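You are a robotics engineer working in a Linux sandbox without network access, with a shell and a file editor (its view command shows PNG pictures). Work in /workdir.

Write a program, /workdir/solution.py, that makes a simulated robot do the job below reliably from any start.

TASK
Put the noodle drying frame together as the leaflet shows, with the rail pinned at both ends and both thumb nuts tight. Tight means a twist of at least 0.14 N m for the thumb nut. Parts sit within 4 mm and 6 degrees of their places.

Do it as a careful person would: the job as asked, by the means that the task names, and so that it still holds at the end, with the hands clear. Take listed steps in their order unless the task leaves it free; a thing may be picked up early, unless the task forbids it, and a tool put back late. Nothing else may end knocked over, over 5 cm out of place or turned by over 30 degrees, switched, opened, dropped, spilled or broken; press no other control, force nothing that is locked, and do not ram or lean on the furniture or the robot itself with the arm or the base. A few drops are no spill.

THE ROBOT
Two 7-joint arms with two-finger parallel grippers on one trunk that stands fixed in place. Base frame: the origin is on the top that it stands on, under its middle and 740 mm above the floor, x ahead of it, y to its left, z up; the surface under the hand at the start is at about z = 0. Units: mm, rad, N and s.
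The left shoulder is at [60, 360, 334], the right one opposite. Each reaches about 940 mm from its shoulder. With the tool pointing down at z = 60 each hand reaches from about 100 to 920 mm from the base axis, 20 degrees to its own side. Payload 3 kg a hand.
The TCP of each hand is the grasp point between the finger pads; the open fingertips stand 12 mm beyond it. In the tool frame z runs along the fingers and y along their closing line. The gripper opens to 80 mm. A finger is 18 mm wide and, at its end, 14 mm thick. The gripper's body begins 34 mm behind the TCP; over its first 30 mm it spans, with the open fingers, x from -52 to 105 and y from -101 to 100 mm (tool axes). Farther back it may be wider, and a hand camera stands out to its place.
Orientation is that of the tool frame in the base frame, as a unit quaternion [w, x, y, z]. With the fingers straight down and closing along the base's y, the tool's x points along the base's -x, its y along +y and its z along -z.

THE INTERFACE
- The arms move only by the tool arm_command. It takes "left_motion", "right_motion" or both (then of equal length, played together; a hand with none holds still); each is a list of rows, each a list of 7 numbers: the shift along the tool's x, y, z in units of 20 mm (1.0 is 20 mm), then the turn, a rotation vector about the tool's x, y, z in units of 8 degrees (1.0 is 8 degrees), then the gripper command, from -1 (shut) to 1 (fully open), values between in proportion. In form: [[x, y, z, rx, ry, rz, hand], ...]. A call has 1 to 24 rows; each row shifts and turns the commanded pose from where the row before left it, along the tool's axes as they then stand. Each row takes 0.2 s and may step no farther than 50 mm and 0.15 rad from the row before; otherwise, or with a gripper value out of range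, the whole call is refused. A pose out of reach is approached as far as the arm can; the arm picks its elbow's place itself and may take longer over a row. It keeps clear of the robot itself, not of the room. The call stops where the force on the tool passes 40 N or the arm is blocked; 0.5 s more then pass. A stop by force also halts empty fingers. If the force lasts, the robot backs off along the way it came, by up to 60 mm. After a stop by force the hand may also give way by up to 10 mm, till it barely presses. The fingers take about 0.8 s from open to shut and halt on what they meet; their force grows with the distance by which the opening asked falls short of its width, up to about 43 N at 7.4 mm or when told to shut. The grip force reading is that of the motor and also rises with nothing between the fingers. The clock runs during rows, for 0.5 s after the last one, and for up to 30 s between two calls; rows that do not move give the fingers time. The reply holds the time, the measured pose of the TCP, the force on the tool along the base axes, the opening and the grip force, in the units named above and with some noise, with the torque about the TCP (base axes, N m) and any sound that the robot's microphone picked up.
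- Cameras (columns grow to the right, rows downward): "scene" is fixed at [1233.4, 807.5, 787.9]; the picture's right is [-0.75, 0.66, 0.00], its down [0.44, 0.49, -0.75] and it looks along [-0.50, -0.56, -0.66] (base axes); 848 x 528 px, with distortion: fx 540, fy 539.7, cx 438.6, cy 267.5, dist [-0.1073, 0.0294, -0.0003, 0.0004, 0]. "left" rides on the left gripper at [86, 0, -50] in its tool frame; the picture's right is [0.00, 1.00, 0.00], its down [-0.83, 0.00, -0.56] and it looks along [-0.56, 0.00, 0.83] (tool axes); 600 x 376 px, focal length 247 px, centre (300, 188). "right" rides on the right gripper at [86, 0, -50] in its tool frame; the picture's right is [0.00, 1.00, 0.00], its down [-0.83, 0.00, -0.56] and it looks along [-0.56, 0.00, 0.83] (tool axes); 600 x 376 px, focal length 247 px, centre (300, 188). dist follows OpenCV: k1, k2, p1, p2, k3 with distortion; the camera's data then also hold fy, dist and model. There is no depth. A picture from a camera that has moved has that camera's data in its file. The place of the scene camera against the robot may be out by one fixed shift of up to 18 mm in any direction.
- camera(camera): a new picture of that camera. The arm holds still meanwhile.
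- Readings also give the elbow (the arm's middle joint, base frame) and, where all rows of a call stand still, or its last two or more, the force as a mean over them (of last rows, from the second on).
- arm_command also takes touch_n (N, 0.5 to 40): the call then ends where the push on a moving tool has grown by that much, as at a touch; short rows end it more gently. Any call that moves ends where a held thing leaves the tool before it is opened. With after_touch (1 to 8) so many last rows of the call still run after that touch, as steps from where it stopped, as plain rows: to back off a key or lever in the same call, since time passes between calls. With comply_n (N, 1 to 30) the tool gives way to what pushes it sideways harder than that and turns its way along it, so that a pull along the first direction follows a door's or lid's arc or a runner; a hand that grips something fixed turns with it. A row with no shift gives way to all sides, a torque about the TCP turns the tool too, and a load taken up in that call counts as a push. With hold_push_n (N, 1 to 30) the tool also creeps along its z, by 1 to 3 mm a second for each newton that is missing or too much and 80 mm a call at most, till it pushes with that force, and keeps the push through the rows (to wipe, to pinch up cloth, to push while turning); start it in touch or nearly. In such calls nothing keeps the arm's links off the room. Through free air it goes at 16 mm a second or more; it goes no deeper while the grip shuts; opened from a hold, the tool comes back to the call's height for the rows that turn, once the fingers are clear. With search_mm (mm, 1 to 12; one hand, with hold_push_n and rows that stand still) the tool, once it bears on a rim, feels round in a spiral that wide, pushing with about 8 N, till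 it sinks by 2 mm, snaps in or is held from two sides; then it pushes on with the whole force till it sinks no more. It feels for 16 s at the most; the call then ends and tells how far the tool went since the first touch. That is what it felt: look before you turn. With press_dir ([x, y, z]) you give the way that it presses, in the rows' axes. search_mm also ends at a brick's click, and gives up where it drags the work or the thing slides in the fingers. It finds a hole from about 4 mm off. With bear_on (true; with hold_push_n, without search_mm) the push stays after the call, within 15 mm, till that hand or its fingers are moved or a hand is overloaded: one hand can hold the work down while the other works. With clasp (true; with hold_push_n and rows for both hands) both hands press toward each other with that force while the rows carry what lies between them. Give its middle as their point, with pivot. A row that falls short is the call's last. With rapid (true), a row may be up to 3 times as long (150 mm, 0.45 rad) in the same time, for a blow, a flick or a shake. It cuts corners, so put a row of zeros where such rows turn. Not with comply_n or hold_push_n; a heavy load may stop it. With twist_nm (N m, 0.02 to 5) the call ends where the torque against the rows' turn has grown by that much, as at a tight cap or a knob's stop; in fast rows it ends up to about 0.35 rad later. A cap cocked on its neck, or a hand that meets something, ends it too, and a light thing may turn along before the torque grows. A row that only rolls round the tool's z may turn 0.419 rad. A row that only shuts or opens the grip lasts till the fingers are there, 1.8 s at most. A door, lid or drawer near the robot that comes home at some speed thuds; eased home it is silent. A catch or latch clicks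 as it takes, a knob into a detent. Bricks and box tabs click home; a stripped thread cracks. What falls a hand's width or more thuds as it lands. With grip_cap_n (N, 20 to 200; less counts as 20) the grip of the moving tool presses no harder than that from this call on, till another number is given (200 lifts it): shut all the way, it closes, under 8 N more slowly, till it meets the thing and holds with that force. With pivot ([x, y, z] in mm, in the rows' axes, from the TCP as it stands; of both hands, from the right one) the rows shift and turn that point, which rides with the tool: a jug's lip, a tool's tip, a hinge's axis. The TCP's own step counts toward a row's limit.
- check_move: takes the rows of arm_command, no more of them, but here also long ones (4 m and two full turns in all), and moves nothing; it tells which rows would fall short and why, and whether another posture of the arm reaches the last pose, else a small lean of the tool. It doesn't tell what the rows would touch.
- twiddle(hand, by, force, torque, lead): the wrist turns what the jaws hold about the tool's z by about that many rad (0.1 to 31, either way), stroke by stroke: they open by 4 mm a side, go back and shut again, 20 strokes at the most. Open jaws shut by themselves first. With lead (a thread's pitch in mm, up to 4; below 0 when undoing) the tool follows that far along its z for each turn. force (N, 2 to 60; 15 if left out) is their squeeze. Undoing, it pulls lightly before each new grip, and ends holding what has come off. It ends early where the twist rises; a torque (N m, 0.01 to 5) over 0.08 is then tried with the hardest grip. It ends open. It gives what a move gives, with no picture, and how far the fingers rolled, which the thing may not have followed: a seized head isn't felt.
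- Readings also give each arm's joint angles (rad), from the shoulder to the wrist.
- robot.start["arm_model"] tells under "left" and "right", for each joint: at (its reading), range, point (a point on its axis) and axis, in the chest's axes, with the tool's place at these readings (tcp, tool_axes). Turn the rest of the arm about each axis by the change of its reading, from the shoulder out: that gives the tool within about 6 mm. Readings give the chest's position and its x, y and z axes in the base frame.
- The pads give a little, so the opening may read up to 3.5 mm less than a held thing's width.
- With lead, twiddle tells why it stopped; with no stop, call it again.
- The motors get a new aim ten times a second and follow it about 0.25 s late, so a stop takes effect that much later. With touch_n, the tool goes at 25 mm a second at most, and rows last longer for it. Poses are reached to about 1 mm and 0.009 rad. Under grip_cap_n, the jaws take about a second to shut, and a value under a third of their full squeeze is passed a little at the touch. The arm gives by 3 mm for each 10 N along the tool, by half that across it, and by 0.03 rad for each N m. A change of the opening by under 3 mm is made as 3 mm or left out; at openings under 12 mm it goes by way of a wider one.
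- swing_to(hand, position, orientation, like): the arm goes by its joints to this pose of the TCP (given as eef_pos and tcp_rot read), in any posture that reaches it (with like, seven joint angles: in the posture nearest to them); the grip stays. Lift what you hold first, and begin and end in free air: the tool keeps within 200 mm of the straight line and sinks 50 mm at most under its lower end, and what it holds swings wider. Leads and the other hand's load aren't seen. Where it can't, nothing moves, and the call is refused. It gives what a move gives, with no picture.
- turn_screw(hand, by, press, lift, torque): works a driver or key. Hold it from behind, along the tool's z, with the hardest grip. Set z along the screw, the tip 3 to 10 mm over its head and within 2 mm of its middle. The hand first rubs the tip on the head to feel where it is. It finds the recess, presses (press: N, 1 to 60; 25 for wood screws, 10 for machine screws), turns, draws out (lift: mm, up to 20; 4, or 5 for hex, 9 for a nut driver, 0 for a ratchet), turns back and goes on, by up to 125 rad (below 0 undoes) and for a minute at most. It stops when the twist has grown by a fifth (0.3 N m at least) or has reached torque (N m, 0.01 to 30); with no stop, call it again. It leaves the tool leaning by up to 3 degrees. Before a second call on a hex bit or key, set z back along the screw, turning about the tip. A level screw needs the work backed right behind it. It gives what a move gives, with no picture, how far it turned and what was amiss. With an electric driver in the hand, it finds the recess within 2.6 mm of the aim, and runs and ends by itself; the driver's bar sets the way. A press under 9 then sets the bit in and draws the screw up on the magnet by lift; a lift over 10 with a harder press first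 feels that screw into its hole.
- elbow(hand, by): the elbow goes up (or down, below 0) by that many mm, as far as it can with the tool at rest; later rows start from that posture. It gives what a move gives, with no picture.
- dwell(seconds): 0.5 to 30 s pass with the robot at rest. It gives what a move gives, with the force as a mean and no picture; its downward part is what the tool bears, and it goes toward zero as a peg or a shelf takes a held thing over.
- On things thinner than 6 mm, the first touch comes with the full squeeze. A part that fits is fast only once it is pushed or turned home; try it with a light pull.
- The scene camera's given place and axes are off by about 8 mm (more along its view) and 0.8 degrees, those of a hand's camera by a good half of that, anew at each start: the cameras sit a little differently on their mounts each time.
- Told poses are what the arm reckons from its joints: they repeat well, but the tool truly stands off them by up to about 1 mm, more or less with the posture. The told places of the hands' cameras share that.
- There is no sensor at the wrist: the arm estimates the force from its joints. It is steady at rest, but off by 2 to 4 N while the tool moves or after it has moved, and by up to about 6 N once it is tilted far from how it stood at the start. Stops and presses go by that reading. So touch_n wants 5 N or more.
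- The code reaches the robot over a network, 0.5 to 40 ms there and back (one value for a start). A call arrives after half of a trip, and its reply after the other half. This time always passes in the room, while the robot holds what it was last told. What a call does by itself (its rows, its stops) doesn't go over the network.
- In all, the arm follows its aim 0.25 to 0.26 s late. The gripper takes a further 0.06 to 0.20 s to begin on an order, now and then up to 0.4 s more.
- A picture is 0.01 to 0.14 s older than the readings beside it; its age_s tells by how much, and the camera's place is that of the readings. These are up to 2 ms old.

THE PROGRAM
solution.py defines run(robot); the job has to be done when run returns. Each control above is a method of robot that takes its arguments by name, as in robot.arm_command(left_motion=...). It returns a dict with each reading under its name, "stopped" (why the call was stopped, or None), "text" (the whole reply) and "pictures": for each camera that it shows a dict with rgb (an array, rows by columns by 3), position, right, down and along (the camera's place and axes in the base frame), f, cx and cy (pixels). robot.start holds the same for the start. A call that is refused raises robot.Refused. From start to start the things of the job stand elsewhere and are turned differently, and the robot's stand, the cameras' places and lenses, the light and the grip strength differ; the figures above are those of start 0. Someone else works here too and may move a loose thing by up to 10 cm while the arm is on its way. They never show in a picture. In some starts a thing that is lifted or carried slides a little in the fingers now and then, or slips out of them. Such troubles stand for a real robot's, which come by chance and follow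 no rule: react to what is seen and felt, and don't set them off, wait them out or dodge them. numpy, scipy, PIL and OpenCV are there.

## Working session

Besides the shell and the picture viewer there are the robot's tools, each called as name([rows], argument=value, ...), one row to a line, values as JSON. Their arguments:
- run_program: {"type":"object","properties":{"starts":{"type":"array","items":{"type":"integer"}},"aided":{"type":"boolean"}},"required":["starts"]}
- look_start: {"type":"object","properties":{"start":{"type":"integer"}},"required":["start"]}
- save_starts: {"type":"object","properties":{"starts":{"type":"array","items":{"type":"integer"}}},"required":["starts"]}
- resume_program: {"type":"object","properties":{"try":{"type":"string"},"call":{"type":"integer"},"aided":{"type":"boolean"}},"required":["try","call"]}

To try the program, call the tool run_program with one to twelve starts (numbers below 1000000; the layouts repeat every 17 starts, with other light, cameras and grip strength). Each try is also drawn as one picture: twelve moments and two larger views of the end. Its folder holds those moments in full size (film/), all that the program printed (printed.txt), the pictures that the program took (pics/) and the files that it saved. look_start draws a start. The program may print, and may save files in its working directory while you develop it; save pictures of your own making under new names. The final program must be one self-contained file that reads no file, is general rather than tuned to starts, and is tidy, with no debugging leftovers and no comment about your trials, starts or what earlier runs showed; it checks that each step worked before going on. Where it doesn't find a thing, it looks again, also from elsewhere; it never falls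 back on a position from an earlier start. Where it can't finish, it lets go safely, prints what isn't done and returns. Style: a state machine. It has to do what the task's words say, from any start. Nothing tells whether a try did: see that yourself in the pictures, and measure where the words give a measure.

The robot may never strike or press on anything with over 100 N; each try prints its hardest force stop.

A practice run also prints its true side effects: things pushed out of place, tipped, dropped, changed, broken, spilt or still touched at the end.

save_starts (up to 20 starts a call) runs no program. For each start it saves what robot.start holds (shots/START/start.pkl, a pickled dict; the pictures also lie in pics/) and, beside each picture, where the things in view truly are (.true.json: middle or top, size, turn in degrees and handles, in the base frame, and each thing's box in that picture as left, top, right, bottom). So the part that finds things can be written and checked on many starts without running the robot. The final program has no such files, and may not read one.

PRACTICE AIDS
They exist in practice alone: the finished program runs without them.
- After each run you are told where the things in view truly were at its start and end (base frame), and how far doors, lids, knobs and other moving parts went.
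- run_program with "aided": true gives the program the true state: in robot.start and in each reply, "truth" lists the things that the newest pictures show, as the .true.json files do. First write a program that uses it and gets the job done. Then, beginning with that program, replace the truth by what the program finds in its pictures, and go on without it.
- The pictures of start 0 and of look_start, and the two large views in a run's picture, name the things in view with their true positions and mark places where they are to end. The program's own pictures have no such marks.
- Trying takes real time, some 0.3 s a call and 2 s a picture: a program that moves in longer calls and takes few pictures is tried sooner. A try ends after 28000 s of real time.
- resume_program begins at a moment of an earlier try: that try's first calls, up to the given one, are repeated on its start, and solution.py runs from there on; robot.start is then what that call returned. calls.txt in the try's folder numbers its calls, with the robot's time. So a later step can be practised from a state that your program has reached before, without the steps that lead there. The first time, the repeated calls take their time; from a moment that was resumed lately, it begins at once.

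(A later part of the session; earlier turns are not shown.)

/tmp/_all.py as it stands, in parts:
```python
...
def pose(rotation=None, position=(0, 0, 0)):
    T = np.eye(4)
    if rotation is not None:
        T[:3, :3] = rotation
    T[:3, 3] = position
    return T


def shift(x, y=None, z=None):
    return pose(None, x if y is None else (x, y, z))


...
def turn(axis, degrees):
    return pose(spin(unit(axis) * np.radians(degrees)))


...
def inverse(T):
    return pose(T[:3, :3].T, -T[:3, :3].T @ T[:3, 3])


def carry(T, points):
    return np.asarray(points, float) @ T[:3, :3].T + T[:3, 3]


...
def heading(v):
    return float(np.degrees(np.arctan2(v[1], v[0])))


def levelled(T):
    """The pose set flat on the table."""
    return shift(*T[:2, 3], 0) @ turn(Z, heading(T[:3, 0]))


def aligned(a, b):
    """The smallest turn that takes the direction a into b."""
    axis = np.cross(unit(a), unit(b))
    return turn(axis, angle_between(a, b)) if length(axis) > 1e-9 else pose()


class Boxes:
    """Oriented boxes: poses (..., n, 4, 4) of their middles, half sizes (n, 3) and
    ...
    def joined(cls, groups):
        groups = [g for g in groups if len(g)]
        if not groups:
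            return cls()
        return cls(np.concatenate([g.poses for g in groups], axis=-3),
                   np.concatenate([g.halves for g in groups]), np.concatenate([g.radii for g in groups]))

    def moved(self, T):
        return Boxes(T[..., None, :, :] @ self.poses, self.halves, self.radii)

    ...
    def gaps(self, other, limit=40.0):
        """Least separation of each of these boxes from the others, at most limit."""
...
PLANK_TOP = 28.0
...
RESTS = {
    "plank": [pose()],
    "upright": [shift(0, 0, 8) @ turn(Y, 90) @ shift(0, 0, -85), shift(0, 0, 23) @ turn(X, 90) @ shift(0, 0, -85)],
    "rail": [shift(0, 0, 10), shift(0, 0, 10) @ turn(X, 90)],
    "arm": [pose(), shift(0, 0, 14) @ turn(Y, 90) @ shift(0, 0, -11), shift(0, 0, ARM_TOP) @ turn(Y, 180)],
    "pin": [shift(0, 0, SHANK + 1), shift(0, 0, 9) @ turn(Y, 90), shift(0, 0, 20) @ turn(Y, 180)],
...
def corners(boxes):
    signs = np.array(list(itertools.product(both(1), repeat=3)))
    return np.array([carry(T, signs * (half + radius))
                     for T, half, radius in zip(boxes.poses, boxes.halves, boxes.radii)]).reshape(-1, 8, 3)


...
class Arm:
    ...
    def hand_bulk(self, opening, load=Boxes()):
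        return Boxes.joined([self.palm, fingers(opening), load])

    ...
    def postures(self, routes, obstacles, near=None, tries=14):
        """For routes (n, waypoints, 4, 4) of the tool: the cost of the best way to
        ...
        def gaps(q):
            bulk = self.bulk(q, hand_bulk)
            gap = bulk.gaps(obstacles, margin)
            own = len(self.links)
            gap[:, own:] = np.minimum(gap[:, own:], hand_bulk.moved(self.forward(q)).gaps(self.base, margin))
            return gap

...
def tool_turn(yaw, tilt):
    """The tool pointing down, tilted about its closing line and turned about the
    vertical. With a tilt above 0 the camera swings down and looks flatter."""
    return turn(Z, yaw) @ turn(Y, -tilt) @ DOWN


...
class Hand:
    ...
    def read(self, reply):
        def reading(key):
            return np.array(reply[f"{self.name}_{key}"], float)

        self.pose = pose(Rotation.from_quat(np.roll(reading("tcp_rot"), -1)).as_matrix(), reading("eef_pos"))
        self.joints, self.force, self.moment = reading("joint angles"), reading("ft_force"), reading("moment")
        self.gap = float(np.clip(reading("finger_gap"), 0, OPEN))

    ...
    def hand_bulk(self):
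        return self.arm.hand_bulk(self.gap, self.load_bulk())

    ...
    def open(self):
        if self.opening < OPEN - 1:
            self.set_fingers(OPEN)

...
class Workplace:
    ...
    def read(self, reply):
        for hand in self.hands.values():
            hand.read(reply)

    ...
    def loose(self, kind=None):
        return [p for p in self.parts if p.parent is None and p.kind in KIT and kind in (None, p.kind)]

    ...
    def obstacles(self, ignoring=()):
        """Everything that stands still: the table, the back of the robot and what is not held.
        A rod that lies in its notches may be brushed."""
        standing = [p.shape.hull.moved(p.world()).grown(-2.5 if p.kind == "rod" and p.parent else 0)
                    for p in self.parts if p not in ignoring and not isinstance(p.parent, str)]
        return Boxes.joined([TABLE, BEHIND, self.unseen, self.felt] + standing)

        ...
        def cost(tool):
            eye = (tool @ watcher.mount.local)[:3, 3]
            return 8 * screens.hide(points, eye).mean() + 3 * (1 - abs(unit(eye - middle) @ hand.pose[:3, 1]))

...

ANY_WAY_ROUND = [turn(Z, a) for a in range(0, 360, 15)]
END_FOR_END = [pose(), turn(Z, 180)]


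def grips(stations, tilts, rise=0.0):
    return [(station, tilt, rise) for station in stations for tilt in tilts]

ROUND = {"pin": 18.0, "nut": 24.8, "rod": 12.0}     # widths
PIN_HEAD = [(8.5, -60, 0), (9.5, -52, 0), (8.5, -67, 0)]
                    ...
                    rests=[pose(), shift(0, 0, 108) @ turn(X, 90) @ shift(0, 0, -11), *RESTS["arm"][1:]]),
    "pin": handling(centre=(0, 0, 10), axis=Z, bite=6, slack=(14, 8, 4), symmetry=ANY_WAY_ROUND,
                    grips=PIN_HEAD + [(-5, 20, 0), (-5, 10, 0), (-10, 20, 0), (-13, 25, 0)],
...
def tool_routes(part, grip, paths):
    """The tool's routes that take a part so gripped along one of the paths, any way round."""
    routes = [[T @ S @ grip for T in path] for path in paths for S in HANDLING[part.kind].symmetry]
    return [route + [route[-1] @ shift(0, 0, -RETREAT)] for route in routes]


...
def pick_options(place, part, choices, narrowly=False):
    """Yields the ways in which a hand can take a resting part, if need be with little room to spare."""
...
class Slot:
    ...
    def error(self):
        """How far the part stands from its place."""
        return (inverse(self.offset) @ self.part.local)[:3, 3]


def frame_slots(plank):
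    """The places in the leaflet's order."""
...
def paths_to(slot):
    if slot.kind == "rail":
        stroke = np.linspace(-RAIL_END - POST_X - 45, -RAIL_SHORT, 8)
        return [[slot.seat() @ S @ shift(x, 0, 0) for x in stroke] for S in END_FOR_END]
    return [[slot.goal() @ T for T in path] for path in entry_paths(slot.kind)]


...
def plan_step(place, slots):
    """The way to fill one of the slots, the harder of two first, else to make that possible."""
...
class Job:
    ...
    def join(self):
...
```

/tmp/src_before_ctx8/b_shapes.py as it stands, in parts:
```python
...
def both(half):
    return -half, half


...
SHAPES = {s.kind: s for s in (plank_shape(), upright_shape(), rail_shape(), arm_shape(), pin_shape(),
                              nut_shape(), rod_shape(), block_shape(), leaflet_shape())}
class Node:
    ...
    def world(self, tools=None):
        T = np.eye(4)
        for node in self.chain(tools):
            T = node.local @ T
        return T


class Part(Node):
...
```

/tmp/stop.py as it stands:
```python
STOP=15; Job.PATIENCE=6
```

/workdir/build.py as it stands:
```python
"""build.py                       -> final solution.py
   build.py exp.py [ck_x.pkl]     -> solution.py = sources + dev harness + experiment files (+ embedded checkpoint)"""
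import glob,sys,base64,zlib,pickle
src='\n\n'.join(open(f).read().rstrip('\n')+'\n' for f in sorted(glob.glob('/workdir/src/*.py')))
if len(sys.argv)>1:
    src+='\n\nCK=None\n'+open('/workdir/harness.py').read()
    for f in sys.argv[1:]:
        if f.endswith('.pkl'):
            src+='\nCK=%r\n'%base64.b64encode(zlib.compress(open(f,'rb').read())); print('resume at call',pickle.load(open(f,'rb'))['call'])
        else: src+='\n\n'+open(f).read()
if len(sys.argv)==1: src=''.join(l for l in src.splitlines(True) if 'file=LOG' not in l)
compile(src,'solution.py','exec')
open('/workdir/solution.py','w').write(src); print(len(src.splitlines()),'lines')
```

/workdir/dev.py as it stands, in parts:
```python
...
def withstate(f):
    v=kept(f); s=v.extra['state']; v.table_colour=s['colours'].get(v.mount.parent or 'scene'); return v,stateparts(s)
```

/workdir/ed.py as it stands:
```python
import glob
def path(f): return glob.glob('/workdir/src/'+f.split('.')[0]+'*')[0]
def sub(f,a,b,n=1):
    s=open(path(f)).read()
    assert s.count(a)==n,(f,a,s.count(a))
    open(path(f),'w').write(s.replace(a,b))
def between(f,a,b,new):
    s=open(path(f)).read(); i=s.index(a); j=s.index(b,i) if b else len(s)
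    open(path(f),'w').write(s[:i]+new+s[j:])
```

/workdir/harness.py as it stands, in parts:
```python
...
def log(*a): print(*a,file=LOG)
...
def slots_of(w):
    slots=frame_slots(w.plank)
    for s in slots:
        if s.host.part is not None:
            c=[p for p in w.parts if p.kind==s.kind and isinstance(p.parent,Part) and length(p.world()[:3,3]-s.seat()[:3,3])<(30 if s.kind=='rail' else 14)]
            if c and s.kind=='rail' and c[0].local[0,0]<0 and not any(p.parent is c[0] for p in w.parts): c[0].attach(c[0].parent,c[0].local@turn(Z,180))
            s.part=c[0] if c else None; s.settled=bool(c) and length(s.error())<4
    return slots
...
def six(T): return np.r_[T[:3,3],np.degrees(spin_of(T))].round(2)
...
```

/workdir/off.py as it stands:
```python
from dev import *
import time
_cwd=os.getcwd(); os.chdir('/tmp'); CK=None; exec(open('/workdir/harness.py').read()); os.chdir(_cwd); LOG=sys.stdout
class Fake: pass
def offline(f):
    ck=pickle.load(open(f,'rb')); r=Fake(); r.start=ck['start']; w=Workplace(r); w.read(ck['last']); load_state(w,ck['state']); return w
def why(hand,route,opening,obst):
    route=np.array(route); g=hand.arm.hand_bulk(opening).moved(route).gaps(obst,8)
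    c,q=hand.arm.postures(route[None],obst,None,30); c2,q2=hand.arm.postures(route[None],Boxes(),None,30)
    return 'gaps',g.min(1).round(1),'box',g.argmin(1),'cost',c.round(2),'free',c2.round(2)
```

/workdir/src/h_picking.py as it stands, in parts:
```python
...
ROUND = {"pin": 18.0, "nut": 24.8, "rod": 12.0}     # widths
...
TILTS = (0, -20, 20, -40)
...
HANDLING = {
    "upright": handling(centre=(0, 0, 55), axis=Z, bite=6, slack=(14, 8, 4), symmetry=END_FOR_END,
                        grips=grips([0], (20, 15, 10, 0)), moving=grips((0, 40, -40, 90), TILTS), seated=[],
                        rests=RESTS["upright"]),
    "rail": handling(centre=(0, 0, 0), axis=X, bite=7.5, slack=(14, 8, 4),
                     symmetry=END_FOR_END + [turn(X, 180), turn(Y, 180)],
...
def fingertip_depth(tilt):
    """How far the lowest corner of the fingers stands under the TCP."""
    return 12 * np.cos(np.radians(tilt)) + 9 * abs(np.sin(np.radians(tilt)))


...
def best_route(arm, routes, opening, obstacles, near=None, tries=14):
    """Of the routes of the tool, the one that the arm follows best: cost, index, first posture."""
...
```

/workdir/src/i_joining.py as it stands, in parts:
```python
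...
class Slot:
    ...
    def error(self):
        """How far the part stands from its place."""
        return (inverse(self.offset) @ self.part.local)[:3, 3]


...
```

```bash
cd /workdir && grep -n "def middle" -A4 src/b_shapes.py && grep -n -A12 "def pin_shape" src/b_shapes.py && cat > e_.py <<'E'
from ed import *
between('h_','def width_of(part, local):','def best_route(','''def held_round(part, local):
    """Whether the fingers are on the round side of a part whose pose is given in the tool's axes."""
    return part.kind in ROUND and abs(local[1, :3] @ HANDLING[part.kind].axis) < 0.7


def width_of(part, local):
    if held_round(part, local):
        return ROUND[part.kind]
    return float(np.ptp(corners(part.shape.hull.moved(local))[..., 1]))


def between_pads(part, local):
    """A held part's pose once the pads have squared and centred it."""
    if held_round(part, local):
        axis = local[:3, :3] @ HANDLING[part.kind].axis
        square = aligned(axis, axis * (1, 0, 1))
    else:
        across = local[:3, np.abs(local[1, :3]).argmax()]
        square = aligned(across, Y * np.sign(across[1]))
    local = square @ local
    return shift(0, -carry(local, part.shape.middle())[1], 0) @ local


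def grip_groups(part, choices):
    """Groups of equivalent tool poses on a resting part, each with its cost.
    A pin or a nut that lies on its side can also be taken by its ends."""
    h, T = HANDLING[part.kind], part.world()
    centre, middle, axis = carry(T, h.centre), carry(T, part.shape.middle()), T[:3, :3] @ h.axis

    def tool(point, yaw, tilt, rise=0.0):
        return shift(*point[:2], max(point[2] - h.bite + rise, 2.5) + fingertip_depth(tilt)) @ tool_turn(yaw, tilt)

    if abs(axis[2]) < 0.7:
        groups = [(way, [heading(way)]) for way in (axis, -axis)]
        for tilt, side in itertools.product((*TILTS, -60), both(90)) if part.kind in ("pin", "nut") else ():
            yield 3.0, [tool(middle, heading(axis) + side, tilt)]
    else:
        yaws = heading(T[:3, np.abs(T[2, :3]).argmin()]) + np.arange(0, 360, 10)
        groups = [(None, yaws)] if part.kind in ROUND else [(None, [yaw]) for yaw in yaws[::9]]
    for (k, (station, tilt, rise)), (way, yaws) in itertools.product(enumerate(choices), groups):
        yield 0.3 * min(k, 8), [tool(centre + station * (turn(Z, yaw)[:3, 0] if way is None else way), yaw, tilt, rise)
                                for yaw in yaws]


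''')
E
cp -r src /tmp/src_before && python3 e_.py && sed -n '/^def held_round/,/^def best_route/p' src/h_picking.py | tail -8; cat > t_.py <<'E'
from off import *
w=offline('/workdir/runs/034_start63/ck_04.pkl')
old={}; src=''.join(open(f).read()+'\n\n' for f in sorted(glob.glob('/tmp/src_before/*.py'))); exec(src,old)
rng=np.random.default_rng(0)
for kind in HANDLING:
    for rest in RESTS[kind]:
        p=Part(kind,shift(600,100,20)@turn(Z,rng.uniform(0,360))@turn(X,7)@rest)
        ch=HANDLING[kind].moving+HANDLING[kind].grips
        a=[t for c,ts in grip_groups(p,ch) if c!=3.0 for t in ts]; b=[t for c,ts in old['grip_groups'](p,ch) for t in ts]
        d=np.abs(np.array(a)-np.array(b)).max()
        e=max(np.abs(between_pads(p,inverse(t)@p.local)-old['between_pads'](p,inverse(t)@p.local)).max() for t in b[:60])
        print(kind,len(a),round(d,5),round(e,3),SHAPES[kind].middle())
E
python3 t_.py
```

```text
94:    def middle(self):
95-        return (self.edges[:, :3].min(0) + self.edges[:, :3].max(0)) / 2
96-
97-    def outline(self, eye):
98-        """Points, tangents, outward directions, convexity and whether they are on
194:def pin_shape():
195-    s = Shape("pin", "red")
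196-    s.lathe([(0, -SHANK), (3.2, -SHANK), (4, 0.9 - SHANK), (4, 0), (8, 0), (9, 1), (9, 15), (6, 20), (0, 20)])
197-    s.hull = Boxes.spanning((both(4), both(4), (-SHANK, 0)), (both(8.5), both(8.5), (0, 20)))
198-    return s
199-
200-
201-def nut_shape():
202-    s = Shape("nut", "brass")
203-    s.lathe([(0, 0), (7, 0), (7, 5.5), (12.5, 5.5), (12.5, NUT_TOP - 1), (11.5, NUT_TOP), (0, NUT_TOP)])
204-    s.ring(shift(0, 0, NUT_TOP - 0.8), 3.1, (0, 1), (0, 1))
205-    s.hull = Boxes.spanning((both(12), both(12), (0, NUT_TOP)))
206-    return s
        yaws = heading(T[:3, np.abs(T[2, :3]).argmin()]) + np.arange(0, 360, 10)
        groups = [(None, yaws)] if part.kind in ROUND else [(None, [yaw]) for yaw in yaws[::9]]
    for (k, (station, tilt, rise)), (way, yaws) in itertools.product(enumerate(choices), groups):
        yield 0.3 * min(k, 8), [tool(centre + station * (turn(Z, yaw)[:3, 0] if way is None else way), yaw, tilt, rise)
                                for yaw in yaws]


def best_route(arm, routes, opening, obstacles, near=None, tries=14):
upright 40 0.0 0.0 [ 0.  0. 91.]
upright 40 0.0 0.0 [ 0.  0. 91.]
rail 48 0.0 0.0 [0. 0. 0.]
rail 48 0.0 0.0 [0. 0. 0.]
arm 44 0.0 0.0 [ 0.  0. 11.]
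arm 44 0.0 0.0 [ 0.  0. 11.]
arm 44 0.0 0.0 [ 0.  0. 11.]
pin 648 0.0 0.023 [ 0.02  0.   -4.  ]
pin 36 0.0 0.003 [ 0.02  0.   -4.  ]
pin 648 0.0 0.023 [ 0.02  0.   -4.  ]
nut 504 0.0 0.017 [0.02 0.   8.  ]
nut 28 0.0 0.002 [0.02 0.   8.  ]
nut 504 0.0 0.017 [0.02 0.   8.  ]
rod 56 0.0 0.004 [ 0.    0.   -0.03]
rod 56 0.0 0.004 [ 0.    0.   -0.03]
rod 56 0.0 0.004 [ 0.    0.   -0.03]
```

```bash
cd /workdir && cat > t_near.py <<'E'
"""t_near.py kind rest_index n [stage]: can a part that lies near the frame be picked at all?"""
from off import *
kind,ri,n=sys.argv[1],int(sys.argv[2]),int(sys.argv[3]); rng=np.random.default_rng(0)
stage=sys.argv[4] if len(sys.argv)>4 else {'upright':'01','rail':'02','pin':'04','arm':'06','nut':'08','rod':'14'}[kind]
files=sorted(glob.glob(f'/workdir/runs/03[34]*/ck_{stage}.pkl')); bad=[]; ws={}
for k in range(n):
    f=files[rng.integers(len(files))]; w=offline(f)
    if not w.loose(kind): continue
    part=w.loose(kind)[0]; others=Boxes.joined([p.shape.hull.moved(p.world()) for p in w.parts if p is not part])
    while True:
        c=rng.uniform(-1,1,2)*(260,230); on=abs(c[0])<140 and abs(c[1])<45
        T=levelled(w.plank.local)@shift(*c,PLANK_TOP*on+0.3)@turn(Z,rng.uniform(0,360))@RESTS[kind][ri]
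        o=corners(part.shape.hull.moved(T)).reshape(-1,3)[:,:2]
        if part.shape.hull.moved(T).gaps(others).min()>0 and (o>w.table_top[:,0]).all() and (o<w.table_top[:,1]).all(): break
    part.local=T; ch=HANDLING[kind].moving
    ok=any(pick_options(w,part,ch)) or any(pick_options(w,part,ch,True))
    if not ok:
        L=inverse(w.plank.local)@T; s=np.sign(w.plank.local[0,1]); ax=L[:3,:3]@HANDLING[kind].axis
        near=min((round(float(part.shape.hull.moved(T).gaps(p.shape.hull.moved(p.world()),99).min())),p.kind) for p in w.parts if p is not part)
        bad.append(1); print('  ',f[14:-10],T[:2,3].round(),'along %d out %d z %d yaw %d'%(L[0,3],s*L[1,3],L[2,3],heading(ax)%180),near,flush=True)
print(kind,ri,'failed',len(bad),'of',n)
E
(python3 t_near.py pin 1 120 > /tmp/o1 2>&1 &) ; python3 t_near.py nut 0 60 > /tmp/o2 2>&1; sleep 5; cat /tmp/o1 /tmp/o2
```

```text
   034_start34 [730. 148.] along 37 out 81 z 9 yaw 33 (3, 'plank')
   034_start55 [ 484. -332.] along -229 out 75 z 9 yaw 54 (2, 'rod')
   034_start30 [671.  95.] along 0 out 34 z 37 yaw 43 (1, 'plank')
   034_start56 [583. 120.] along -1 out -13 z 37 yaw 102 (1, 'plank')
   034_start48 [622.  52.] along -80 out 32 z 37 yaw 167 (0, 'upright')
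   034_start55 [341. -88.] along 27 out -43 z 37 yaw 125 (1, 'plank')
   034_start38 [ 449. -305.] along -184 out 43 z 9 yaw 147 (13, 'plank')
   034_start63 [646. 323.] along 167 out 38 z 9 yaw 118 (1, 'plank')
   033_start30 [657. -75.] along -173 out 48 z 8 yaw 147 (2, 'plank')
   034_start49 [456.  92.] along 0 out -112 z 9 yaw 63 (17, 'leaflet')
   033_start44 [849.  60.] along -221 out 197 z 9 yaw 132 (79, 'rod')
   033_start36 [657. 223.] along 69 out 1 z 37 yaw 58 (1, 'plank')
   033_start45 [632.  37.] along -42 out -19 z 37 yaw 40 (1, 'plank')
   034_start63 [409. -64.] along -259 out -112 z 9 yaw 126 (10, 'leaflet')
   033_start37 [595. 100.] along -12 out 32 z 37 yaw 152 (1, 'plank')
   034_start50 [777. 173.] along 44 out 173 z 9 yaw 156 (11, 'block')
   034_start50 [551. 147.] along -31 out -40 z 37 yaw 45 (1, 'plank')
   034_start64 [650. 135.] along 33 out 7 z 37 yaw 143 (1, 'plank')
   034_start49 [504. -97.] along -180 out -41 z 9 yaw 70 (19, 'plank')
   034_start57 [648. 208.] along 44 out 10 z 37 yaw 92 (1, 'plank')
   034_start30 [672. 106.] along 10 out 33 z 37 yaw 14 (1, 'plank')
   033_start46 [467. 376.] along 183 out -148 z 9 yaw 140 (1, 'leaflet')
   034_start38 [ 291. -304.] along -166 out -114 z 9 yaw 31 (28, 'rod')
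   034_start57 [621. 201.] along 40 out -16 z 37 yaw 61 (1, 'plank')
   034_start52 [548. 195.] along 59 out -89 z 9 yaw 30 (12, 'plank')
   034_start55 [403. -99.] along 10 out 17 z 37 yaw 103 (1, 'plank')
   034_start50 [463.  17.] along -178 out -97 z 9 yaw 123 (13, 'leaflet')
   033_start47 [605. 173.] along 64 out -42 z 37 yaw 122 (1, 'plank')
   034_start38 [375. -73.] along 54 out -6 z 37 yaw 119 (1, 'plank')
   033_start47 [815. 190.] along 115 out 162 z 9 yaw 101 (13, 'block')
   034_start52 [714.  70.] along -48 out 89 z 9 yaw 83 (8, 'plank')
   033_start37 [539. 208.] along 90 out -31 z 37 yaw 46 (1, 'plank')
   033_start47 [838. 154.] along 83 out 191 z 9 yaw 29 (3, 'block')
   034_start38 [ 298. -199.] along -63 out -95 z 9 yaw 83 (8, 'plank')
pin 1 failed 34 of 120
   033_start26 [843. -85.] along -245 out 172 z 0 yaw 10 (4, 'rod')
   033_start46 [504. 305.] along 121 out -97 z 0 yaw 12 (21, 'plank')
   034_start38 [ 438. -232.] along -110 out 40 z 28 yaw 175 (0, 'plank')
   033_start46 [590. 233.] along 69 out 1 z 28 yaw 12 (0, 'plank')
nut 0 failed 4 of 60
```

```bash
cd /workdir && for r in 30 52 48 55; do echo == $r; grep -nE "^(PLAN|SLID|TROUBLE|STATE (join|put_aside|relay)|  grip|seated|  inspect rail)" runs/034_start$r/log.txt | grep -B5 -A4 "cannot be brought" | cut -c1-160; done
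```

```text
== 30
563:STATE relay
571:  grip pin 0.9 46
581:PLAN pin left 1.25 [732. 374.  29.] [   1.65    9.36   18.48   86.33 -102.89   42.11] False cpu 120.5
593:STATE join
596:  grip pin 1.0 37
597:TROUBLE the pin cannot be brought to its place as it is held
618:STATE join
621:  grip pin 1.0 36
622:TROUBLE the pin cannot be brought to its place as it is held
641:STATE put_aside
646:  grip pin 1.0 36
656:PLAN pin left 1.29 [696. 374.  29.] [   2.91    7.99   17.79   71.68 -102.37   41.38] [444. 626.  29.] cpu 153.4
667:STATE relay
== 52
517:  grip pin 1.0 37
534:seated pin [ 0.75  0.09  0.91 -0.07  1.17 -0.  ] host [-2.08  0.17 97.68 -0.06  0.14 -0.24]
537:PLAN pin left 0.47 [831.46 295.27  29.01] [ -1.48   8.37  17.79  99.84 -83.77  57.64] False cpu 133.4
553:STATE join
556:  grip pin 0.94 34
557:TROUBLE the pin cannot be brought to its place as it is held
578:STATE join
581:  grip pin 0.92 33
592:  grip pin 0.92 55
611:seated pin [-0.15 -0.1   0.2  -0.43  0.14 -0.  ] host [ 0.29  0.19 98.16 -0.49  0.02 -0.06]
== 48
566:  grip rail 0.88 157
604:seated rail [ 0.6   0.37 -0.04  0.02  0.1  -0.17] host [586.43 131.25  -0.09  -0.02   0.01  92.16]
606:PLAN pin left 2.7 [886.41 131.85  29.  ] [ -7.28   6.11  18.48 139.03 -50.6   67.81] False cpu 118.4
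621:STATE join
624:  grip pin 1.0 38
625:TROUBLE the pin cannot be brought to its place as it is held
642:  inspect rail [-0.17  0.57  0.05 -0.19 -0.02 -0.22] 0.85 168 [1.   0.83]
646:STATE join
649:  grip pin 0.97 37
650:TROUBLE the pin cannot be brought to its place as it is held
665:  inspect rail [-0.36  0.48 -0.05 -0.22 -0.02 -0.26] 0.92 170 [1.   0.83]
669:STATE put_aside
674:  grip pin 1.0 38
684:PLAN pin left 1.33 [751.36 209.97  29.  ] [   3.25    8.93   18.48   76.18 -108.79   37.15] False cpu 132.5
== 55
1265:  grip rod 1.0 101
1282:seated rod [ 0.   -0.28  2.66  0.   -0.27 -0.01] host [ 386.68 -110.53    0.86   -0.01    0.02   95.74]
1285:PLAN rod right 4.3 [ 420.76 -359.07   16.08] [  30.     -0.     10.39    0.   -150.     -0.  ] False cpu 243.2
1304:STATE join
1307:  grip rod 0.96 110
1308:TROUBLE the rod cannot be brought to its place as it is held
1342:STATE join
1345:  grip rod 0.93 107
1362:  grip rod 1.0 117
1379:seated rod [ 0.    0.02  1.74 -0.   -0.28 -0.16] host [ 386.58 -110.43    0.59    0.02   -0.02   95.7 ]
```

```bash
cd /workdir && sed -n '622,624p' runs/034_start48/log.txt; sed -n '594,596p' runs/034_start30/log.txt; sed -n '554,556p' runs/034_start52/log.txt; cat > t_.py <<'E'
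from off import *
import dev; dev.six=six
for run,ck,ln in (('034_start48','03',623),('034_start30','03',595),('034_start52','04',555)):
    name=open(f'/workdir/runs/{run}/log.txt').read().split('\n')[ln-1].split()[-1]
    w=offline(f'/workdir/runs/{run}/ck_{ck}.pkl'); v,parts=withstate(f'/workdir/runs/{run}/{name}.pkl')
    w.parts=parts; w.plank=[p for p in parts if p.kind=='plank'][0]
    pin=[p for p in parts if isinstance(p.parent,str)][0]; hand=w.hands[pin.parent]
    slots=frame_slots(w.plank); slots[2].part=[p for p in parts if p.kind=='rail'][0]
    print(run,six(pin.local),'rail',slots[2].error().round(1),[six(p.local).round(1).tolist() for p in parts if p.kind=='upright'])
    obst=w.obstacles([pin])
    for s in slots[3:5]:
        grip=inverse(pin.local)
        for label,S0 in (('as is',pose()),('normal',turn(Z,-heading(grip[:3,1])))):
            routes=np.array(tool_routes(pin,S0@grip,paths_to(s)))[:24]
            g=hand.arm.hand_bulk(16.4+5).moved(routes).gaps(obst,8).min(1); ok=np.flatnonzero(g.min(1)>-3)
            c=hand.arm.postures(routes[ok],obst,None,30)[0]
            print('  ',label,[(int(k),round(float(g[k].min()),1),int(g[k].argmin()),round(float(x),1)) for k,x in zip(ok,c)])
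E
python3 t_.py
```

```text
#329 camera left
   = v127l
  grip pin 1.0 38
#331 camera left
   = v113l
  grip pin 1.0 37
#304 camera left
   = v102l
  grip pin 0.94 34
034_start48 [ -10.58   -0.13   18.37 -139.05   50.49  -67.89] rail [ 0.6  0.4 -0. ] [[-116.0, 0.0, 28.0, -0.0, 0.6, -0.1], [115.8, -0.2, 28.7, 0.1, -0.4, 0.1]]
   as is [(2, 0.0, 6, 0.1), (3, 2.0, 9, inf)]
   normal [(17, -2.1, 6, 0.1), (18, 2.9, 2, 1.4), (19, -2.1, 9, inf)]
   as is []
   normal []
034_start30 [ -8.91   0.48  18.25 -86.2  103.01 -42.02] rail [ 0.7 -0.4  0.2] [[115.6, -0.0, 28.3, 0.1, -0.1, 0.1], [-116.0, -0.0, 27.9, 0.3, 0.4, -0.0]]
   as is [(6, 0.4, 6, 0.2), (7, 1.9, 9, inf)]
   normal [(17, -1.7, 6, 0.4), (18, 1.8, 9, 2.2), (19, -1.4, 9, inf)]
   as is []
   normal []
034_start52 [ -11.82    0.14   16.3  -100.04   83.78  -57.62] rail [-2.1  0.2 -0.3] [[116.1, -0.2, 28.0, -0.0, 0.2, 0.0], [-115.5, -0.0, 28.0, 0.0, 0.1, 0.1]]
   as is [(5, 1.4, 9, 1.2), (6, -0.4, 9, inf)]
   normal [(17, -2.5, 6, 0.1), (18, 2.2, 9, inf), (19, -2.3, 9, inf)]
   as is []
   normal []
```

```bash
cd /workdir && cat > e_.py <<'E'
from ed import *
sub('h_','''ANY_WAY_ROUND = [turn(Z, a) for a in range(0, 360, 15)]
END_FOR_END = [pose(), turn(Z, 180)]


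def grips''','''def any_way_round(step):
    return [turn(Z, angle) for angle in range(0, 360, step)]


def grips''')
sub('h_','''ROUND = {"pin"''','''END_FOR_END = any_way_round(180)
ROUND = {"pin"''')
sub('h_','''bite=6, slack=(14, 8, 4), symmetry=ANY_WAY_ROUND''','''bite=6, slack=(14, 8, 4), symmetry=any_way_round(5)''')
sub('h_','symmetry=ANY_WAY_ROUND','symmetry=any_way_round(15)')
E
python3 e_.py; grep -n ANY_WAY src/*; cat > t_.py <<'E'
from off import *
import dev; dev.six=six
for f in sys.argv[1:]:
    w=offline(f'/workdir/runs/{f}.pkl'); slots=slots_of(w); 
    for k in range(3):
        t=time.time()
        plan,slot=plan_step(w,[s for s in slots if not s.part and s.kind=='pin'])
        print(f,plan.hand.name,round(plan.cost,2),six(plan.grip),plan.width,plan.opening,plan.rest is not None and six(plan.rest),round(time.time()-t,1))
        if slot: break
        plan.part.local=plan.rest; w.moved.append(plan.part)
E
python3 t_.py 034_start63/ck_04 034_start48/ck_03 034_start30/ck_03 034_start52/ck_04; grep -E "^(entered|home|  over|TROUBLE|SLID|ASTRAY|REACH|seated|PLAN)" runs/034_start57/log.txt | tail -42 | cut -c1-140
```

```text
034_start63/ck_04 left 5.94 [-8.95 -0.   -4.   45.48 97.52 97.52] 48.000000000019625 62.0000141143663 [ 624.    410.      9.   -100.84   41.77  100.84] 8.0
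034_start63/ck_04 left 1.46 [  -8.35    0.     15.   -147.45   -0.   -103.24] 18.0 32.0 False 0.7
034_start48/ck_03 left 2.87 [ -7.28   6.11  18.48 139.03 -50.6   67.81] 18.0 32.0 False 10.4
034_start30/ck_03 left 0.2 [  0.     8.5   17.79  90.73 -90.73  52.38] 18.0 32.0 False 7.0
034_start52/ck_04 left 0.47 [ -1.48   8.37  17.79  99.84 -83.77  57.64] 18.0 32.0 False 2.6
REACH nut left 0.02 [ 0.02 -0.01  6.16] [ -0.07   0.01  16.   179.21  15.68   0.81]
PLAN rod left 0.39 [ 664.37 -115.43   16.06] [  -0.    -0.     7.5 -180.     0.    -0. ] False cpu 167.2
  over [ 0.1 -0.4 13.3] [-1.4  2.   0.4]
entered rod False [ 0.1 -0.2  3.3] [-1.5  0.9  0.5]
home [ 0.2 -0.8  0.5] [-1.2  1.3  2.2]
seated rod [ 0.    1.09  2.59 -0.   -0.52 -0.08] host [642.24 163.33   0.31  -0.    -0.01  97.18]
PLAN rod left 0.41 [ 662.32 -157.53   16.06] [  -0.     -0.      9.42    0.   -165.01   -0.  ] False cpu 180.5
  over [ 0.3  0.1 13.5] [-0.5  0.3  0.2]
entered rod False [0.2 0.  3. ] [-1.8 -0.2  0.7]
home [ 0.2  0.  -1. ] [-0.5 -0.2  0.4]
seated rod [-0.    0.69  2.84 -0.   -0.07 -0.02] host [642.11 163.16   0.73  -0.    -0.02  97.23]
PLAN rod right 0.2 [ 656.97 -286.24   16.  ] [  -0.    -0.     7.5 -180.     0.    -0. ] False cpu 191.2
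  over [ 0.  -0.5 13.2] [-0.6 -2.1 -0.3]
entered rod False [ 0.3 -0.1  2.6] [-0.8 -2.5  1.8]
home [ 0.5 -0.1  1.3] [-0.5 -3.8  4.5]
seated rod [ 0.03 -0.75  4.66 -0.   -0.28 -0.11] host [642.66 164.19   0.86   0.01   0.02  97.1 ]
TROUBLE the rod does not sit in its place
ASTRAY rod [2.09 0.62 1.78]
REACH rod left 0.13 [2.12 0.4  2.25] [   0.03   -0.      7.5  -180.     -0.      0.3 ]
seated rod [ 0.01  0.84  3.6  -0.   -0.38 -0.04] host [641.58 163.34   0.17  -0.01  -0.01  97.17]
PLAN rod right 0.15 [ 658.9  -241.81   16.  ] [ -0.   -0.    7.5   0.  180.    0. ] False cpu 209.9
  over [-0.2 -0.3 13.1] [ 0.6 -2.6 -1. ]
entered rod False [ 0.1 -0.3  3.4] [ 0.1 -1.3  1.8]
home [ 0.3 -0.4  1. ] [ 0.1 -1.9  4.2]
seated rod [ 0.02 -1.02  4.55  0.   -0.27  0.1 ] host [642.63 164.33   0.99   0.01   0.03  97.05]
TROUBLE the rod does not sit in its place
ASTRAY rod [-1.96  0.43  1.83]
REACH rod left 1.3 [-1.94  0.11  2.16] [  0.03   0.     7.5  180.    -0.    -0.36]
seated rod [ 0.03  0.58  2.78 -0.   -0.55 -0.11] host [641.57 163.4    0.22   0.01  -0.02  97.11]
PLAN rod left 1.17 [ 661.82 -196.98   16.05] [   0.      0.     10.39   -0.   -150.      0.  ] False cpu 224.3
  over [ 0.3 -0.1 13.8] [-2.1  1.6 -0.7]
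entered rod False [0.3 0.1 3.6] [-1.1  1.3  0. ]
home [-0.3 -0.   0.5] [-1.9  0.9  2.6]
seated rod [ 0.   -0.01  3.42 -0.   -0.32 -0.02] host [641.86 163.06   0.65   0.    -0.    97.24]
PLAN rod right 0.22 [ 655.24 -326.     16.01] [ -0.    0.    7.5 180.    0.    0. ] False cpu 227.0
  over [-0.1  0.1 13.3] [-0.8 -3.2  1.1]
entered rod False [-0.3 -0.5  3.5] [ 0.2 -2.1  2.6]
home [-0.1 -0.3 -0.8] [ 0.2 -2.   1.1]
seated rod [ 0.   -1.06  4.23  0.   -0.15  0.08] host [642.39 163.58   1.11  -0.01   0.03  97.15]
ASTRAY rod [-2.16  0.64  1.51]
REACH rod left 1.29 [-2.14  0.03  1.75] [   0.02   -0.      7.5  -180.     -0.      0.28]
seated rod [ 0.    0.41  2.49 -0.   -0.59 -0.03] host [641.69 164.01   0.58   0.02  -0.02  97.12]
```

```bash
cd /workdir && cat > e_.py <<'E'
from ed import *
sub('i_','''        """How far the part stands from its place."""
        return (inverse(self.offset) @ self.part.local)[:3, 3]''','''        """How far the part stands from its place; a rod's height, which pictures overstate, counts by half."""
        return (inverse(self.offset) @ self.part.local)[:3, 3] * (1, 1, 0.5 if self.kind == "rod" else 1)''')
E
python3 e_.py; sed -n '772,815p' runs/034_start64/log.txt | grep -vE "SWING|camera|= v" | cut -c1-250; grep -n -B14 -A3 "hand met" runs/034_start49/log.txt | grep -v "swing\|camera" | cut -c1-170
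```

```text
#429 t=801.0 arm_c l [655.6, 214.8, 243.4] F[0.6, -1.3, 1.7] gap 38.4 {'touch_n': 15, 'rows': 11} 
#430 t=843.7 twidd l [654.3, 214.6, 241.7] F[0.3, -0.3, 1.2] gap 36.0 {'by': 12.57, 'lead': 1.0, 'torque': 0.22} 
     fingers rolled: 12.566 | strokes: 5
  fit plank 0.89/89 upright 0.97/44 rail 0.87/59 arm 0.91/321,0.99/42 pin 0.68/14 nut 0.88/95
  screwed 12.566 [ 0.19 -0.01  4.9 ] [[619.0, -11.0, 228.0], [655.0, 216.0, 232.0]]
#432 t=844.9 arm_c l [655.5, 217.5, 241.7] F[-0.1, 1.1, 1.1] gap 36.0 {'rows': 2} 
#433 t=896.3 twidd l [654.8, 219.2, 240.0] F[-0.6, -0.1, 1.7] gap 36.0 {'by': 12.57, 'lead': 1.0, 'torque': 0.22} 
     fingers rolled: 12.566 | strokes: 6
  fit plank 0.97/88 upright 1.00/3,0.98/46 rail 0.83/56 arm 0.91/292,0.97/25 pin 0.95/13 nut 0.92/93
  screwed 12.566 [0.23 0.1  2.88] [[619.0, -11.0, 228.0], [655.0, 216.0, 230.0]]
#435 t=897.4 arm_c l [656.3, 216.5, 239.1] F[-0.7, 0.0, 1.1] gap 36.0 {'rows': 2} 
#436 t=957.4 twidd l [655.1, 216.4, 237.2] F[1.0, 0.2, 1.6] gap 36.0 {'by': 12.57, 'lead': 1.0, 'torque': 0.22} STOP the twist at the wrist rose to the
     fingers rolled: 12.043 | strokes: 7
SHIFTED plank [637.3  102.72   0.23   0.01  -0.01  80.87] [649.8  100.65   0.38   0.01  -0.01  86.94] 414 517
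  fit plank 0.30/94 upright 0.23/23,0.94/39 rail 0.62/24 arm 0.94/367 pin 0.67/17 nut 0.84/88
  screwed 12.043 [0.22 0.02 0.65] [[619.0, -11.0, 228.0], [656.0, 216.0, 228.0]]
#438 t=959.0 arm_c l [656.0, 217.1, 237.2] F[0.3, 0.7, 1.5] gap 36.0 {'rows': 2} 
#439 t=971.1 twidd l [655.8, 217.5, 236.8] F[-1.1, -0.3, 2.5] gap 36.0 {'by': 12.57, 'lead': 1.0, 'torque': 0.22} STOP the twist at the wrist rose to the
     fingers rolled: 0.035 | strokes: 2
SHIFTED plank [649.33 100.56   0.57   0.01  -0.    86.61] [640.39 101.85   0.59   0.02   0.    82.61] 387 591
SHIFTED upright [-116.     -0.14   27.99    2.07   -0.04   -0.11] [-115.99   -0.27   27.99    3.63    0.13   -0.19] 591 610
  fit plank 1.00/94 upright 0.29/25,0.89/40 rail 0.75/22 arm 0.98/362 pin 0.91/15 nut 0.89/95
  screwed 0.035 [0.21 0.07 0.66] [[619.0, -11.0, 228.0], [656.0, 216.0, 228.0]]
#441 t=973.1 arm_c l [655.8, 218.2, 276.7] F[-0.4, -0.4, 0.4] gap 36.0 {'rows': 4} 
STATE choose
PLAN rod right 0.71 [ 687.15 -288.04   15.98] [  -0.     -0.      9.42 -178.46   -0.     23.49] False cpu 162.7
STATE pick
#442 t=985.4 swing l [563.6, 542.2, 336.2] F[-1.4, -0.6, 2.6] gap 36.0 {'dq': 0.089} 
#443 t=986.9 swing l [329.6, 719.6, 379.3] F[-0.5, 1.0, -1.3] gap 36.0 {'dq': 0.007} 
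#444 t=989.0 arm_c l [329.8, 720.2, 380.0] F[-1.9, 1.3, -0.2] gap 80.1 {'rows': 2} 
#445 t=990.2 swing r [509.4, -657.4, 302.1] F[0.5, -1.8, 0.7] gap 79.7 {'dq': 0.083} 
#446 t=991.5 swing r [644.9, -502.9, 199.5] F[-0.2, -2.7, 0.3] gap 79.7 {'dq': 0.007} 
#447 t=992.7 swing r [687.5, -287.6, 80.9] F[-0.5, -1.9, 0.7] gap 79.7 {'dq': 0.024} 
209-   = v029l
211-   = v030s
212-  hole left 1 [0. 0. 1.] 129 0.08
213-#128 t=224.8 arm_c l [721.5, 211.7, 61.5] F[1.1, 0.8, -0.3] gap 33.6 {'rows': 4} 
214-#129 t=227.2 arm_c l [722.4, 212.2, 34.4] F[-0.3, 0.2, 2.3] gap 33.6 {'touch_n': 15, 'rows': 11} STOP the force on the tool changed by a
215-   near left [0.075, 0.824, 0.093, 1.665, 0.599, 0.688, -1.92] [60. 60. 60. 60. 60. 52. 30. 15. 27. 60.]
216-#130 t=228.3 arm_c l [721.4, 212.0, 61.9] F[-0.4, -0.4, -1.6] gap 33.6 {'rows': 3} 
217:TROUBLE the hand met something over the rail
218-STATE recover
219-#131 t=229.9 dwell r [330.6, -719.9, 379.8] F[1.5, 0.7, 0.3] gap 80.1 {'seconds': 1} 
220-#132 t=232.2 arm_c l [721.3, 229.7, 97.8] F[0.5, -0.3, -1.1] gap 33.6 {'touch_n': 20, 'rows': 5} 
```

```bash
cd /workdir && cat go.sh && wc -l src/*
```

```text
#!/bin/bash
# go.sh STOP [ck.pkl] [PATIENCE]
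cd /workdir; echo "STOP=$1; Job.PATIENCE=${3:-2}" > /tmp/stop.py; python3 build.py xj.py /tmp/stop.py ${2#-}
   179 src/a_geometry.py
   271 src/b_shapes.py
   230 src/c_fitting.py
   277 src/d_finding.py
   241 src/e_arm.py
   118 src/f_hands.py
   282 src/g_cell.py
   380 src/h_picking.py
   470 src/i_joining.py
   142 src/j_job.py
  2590 total
```

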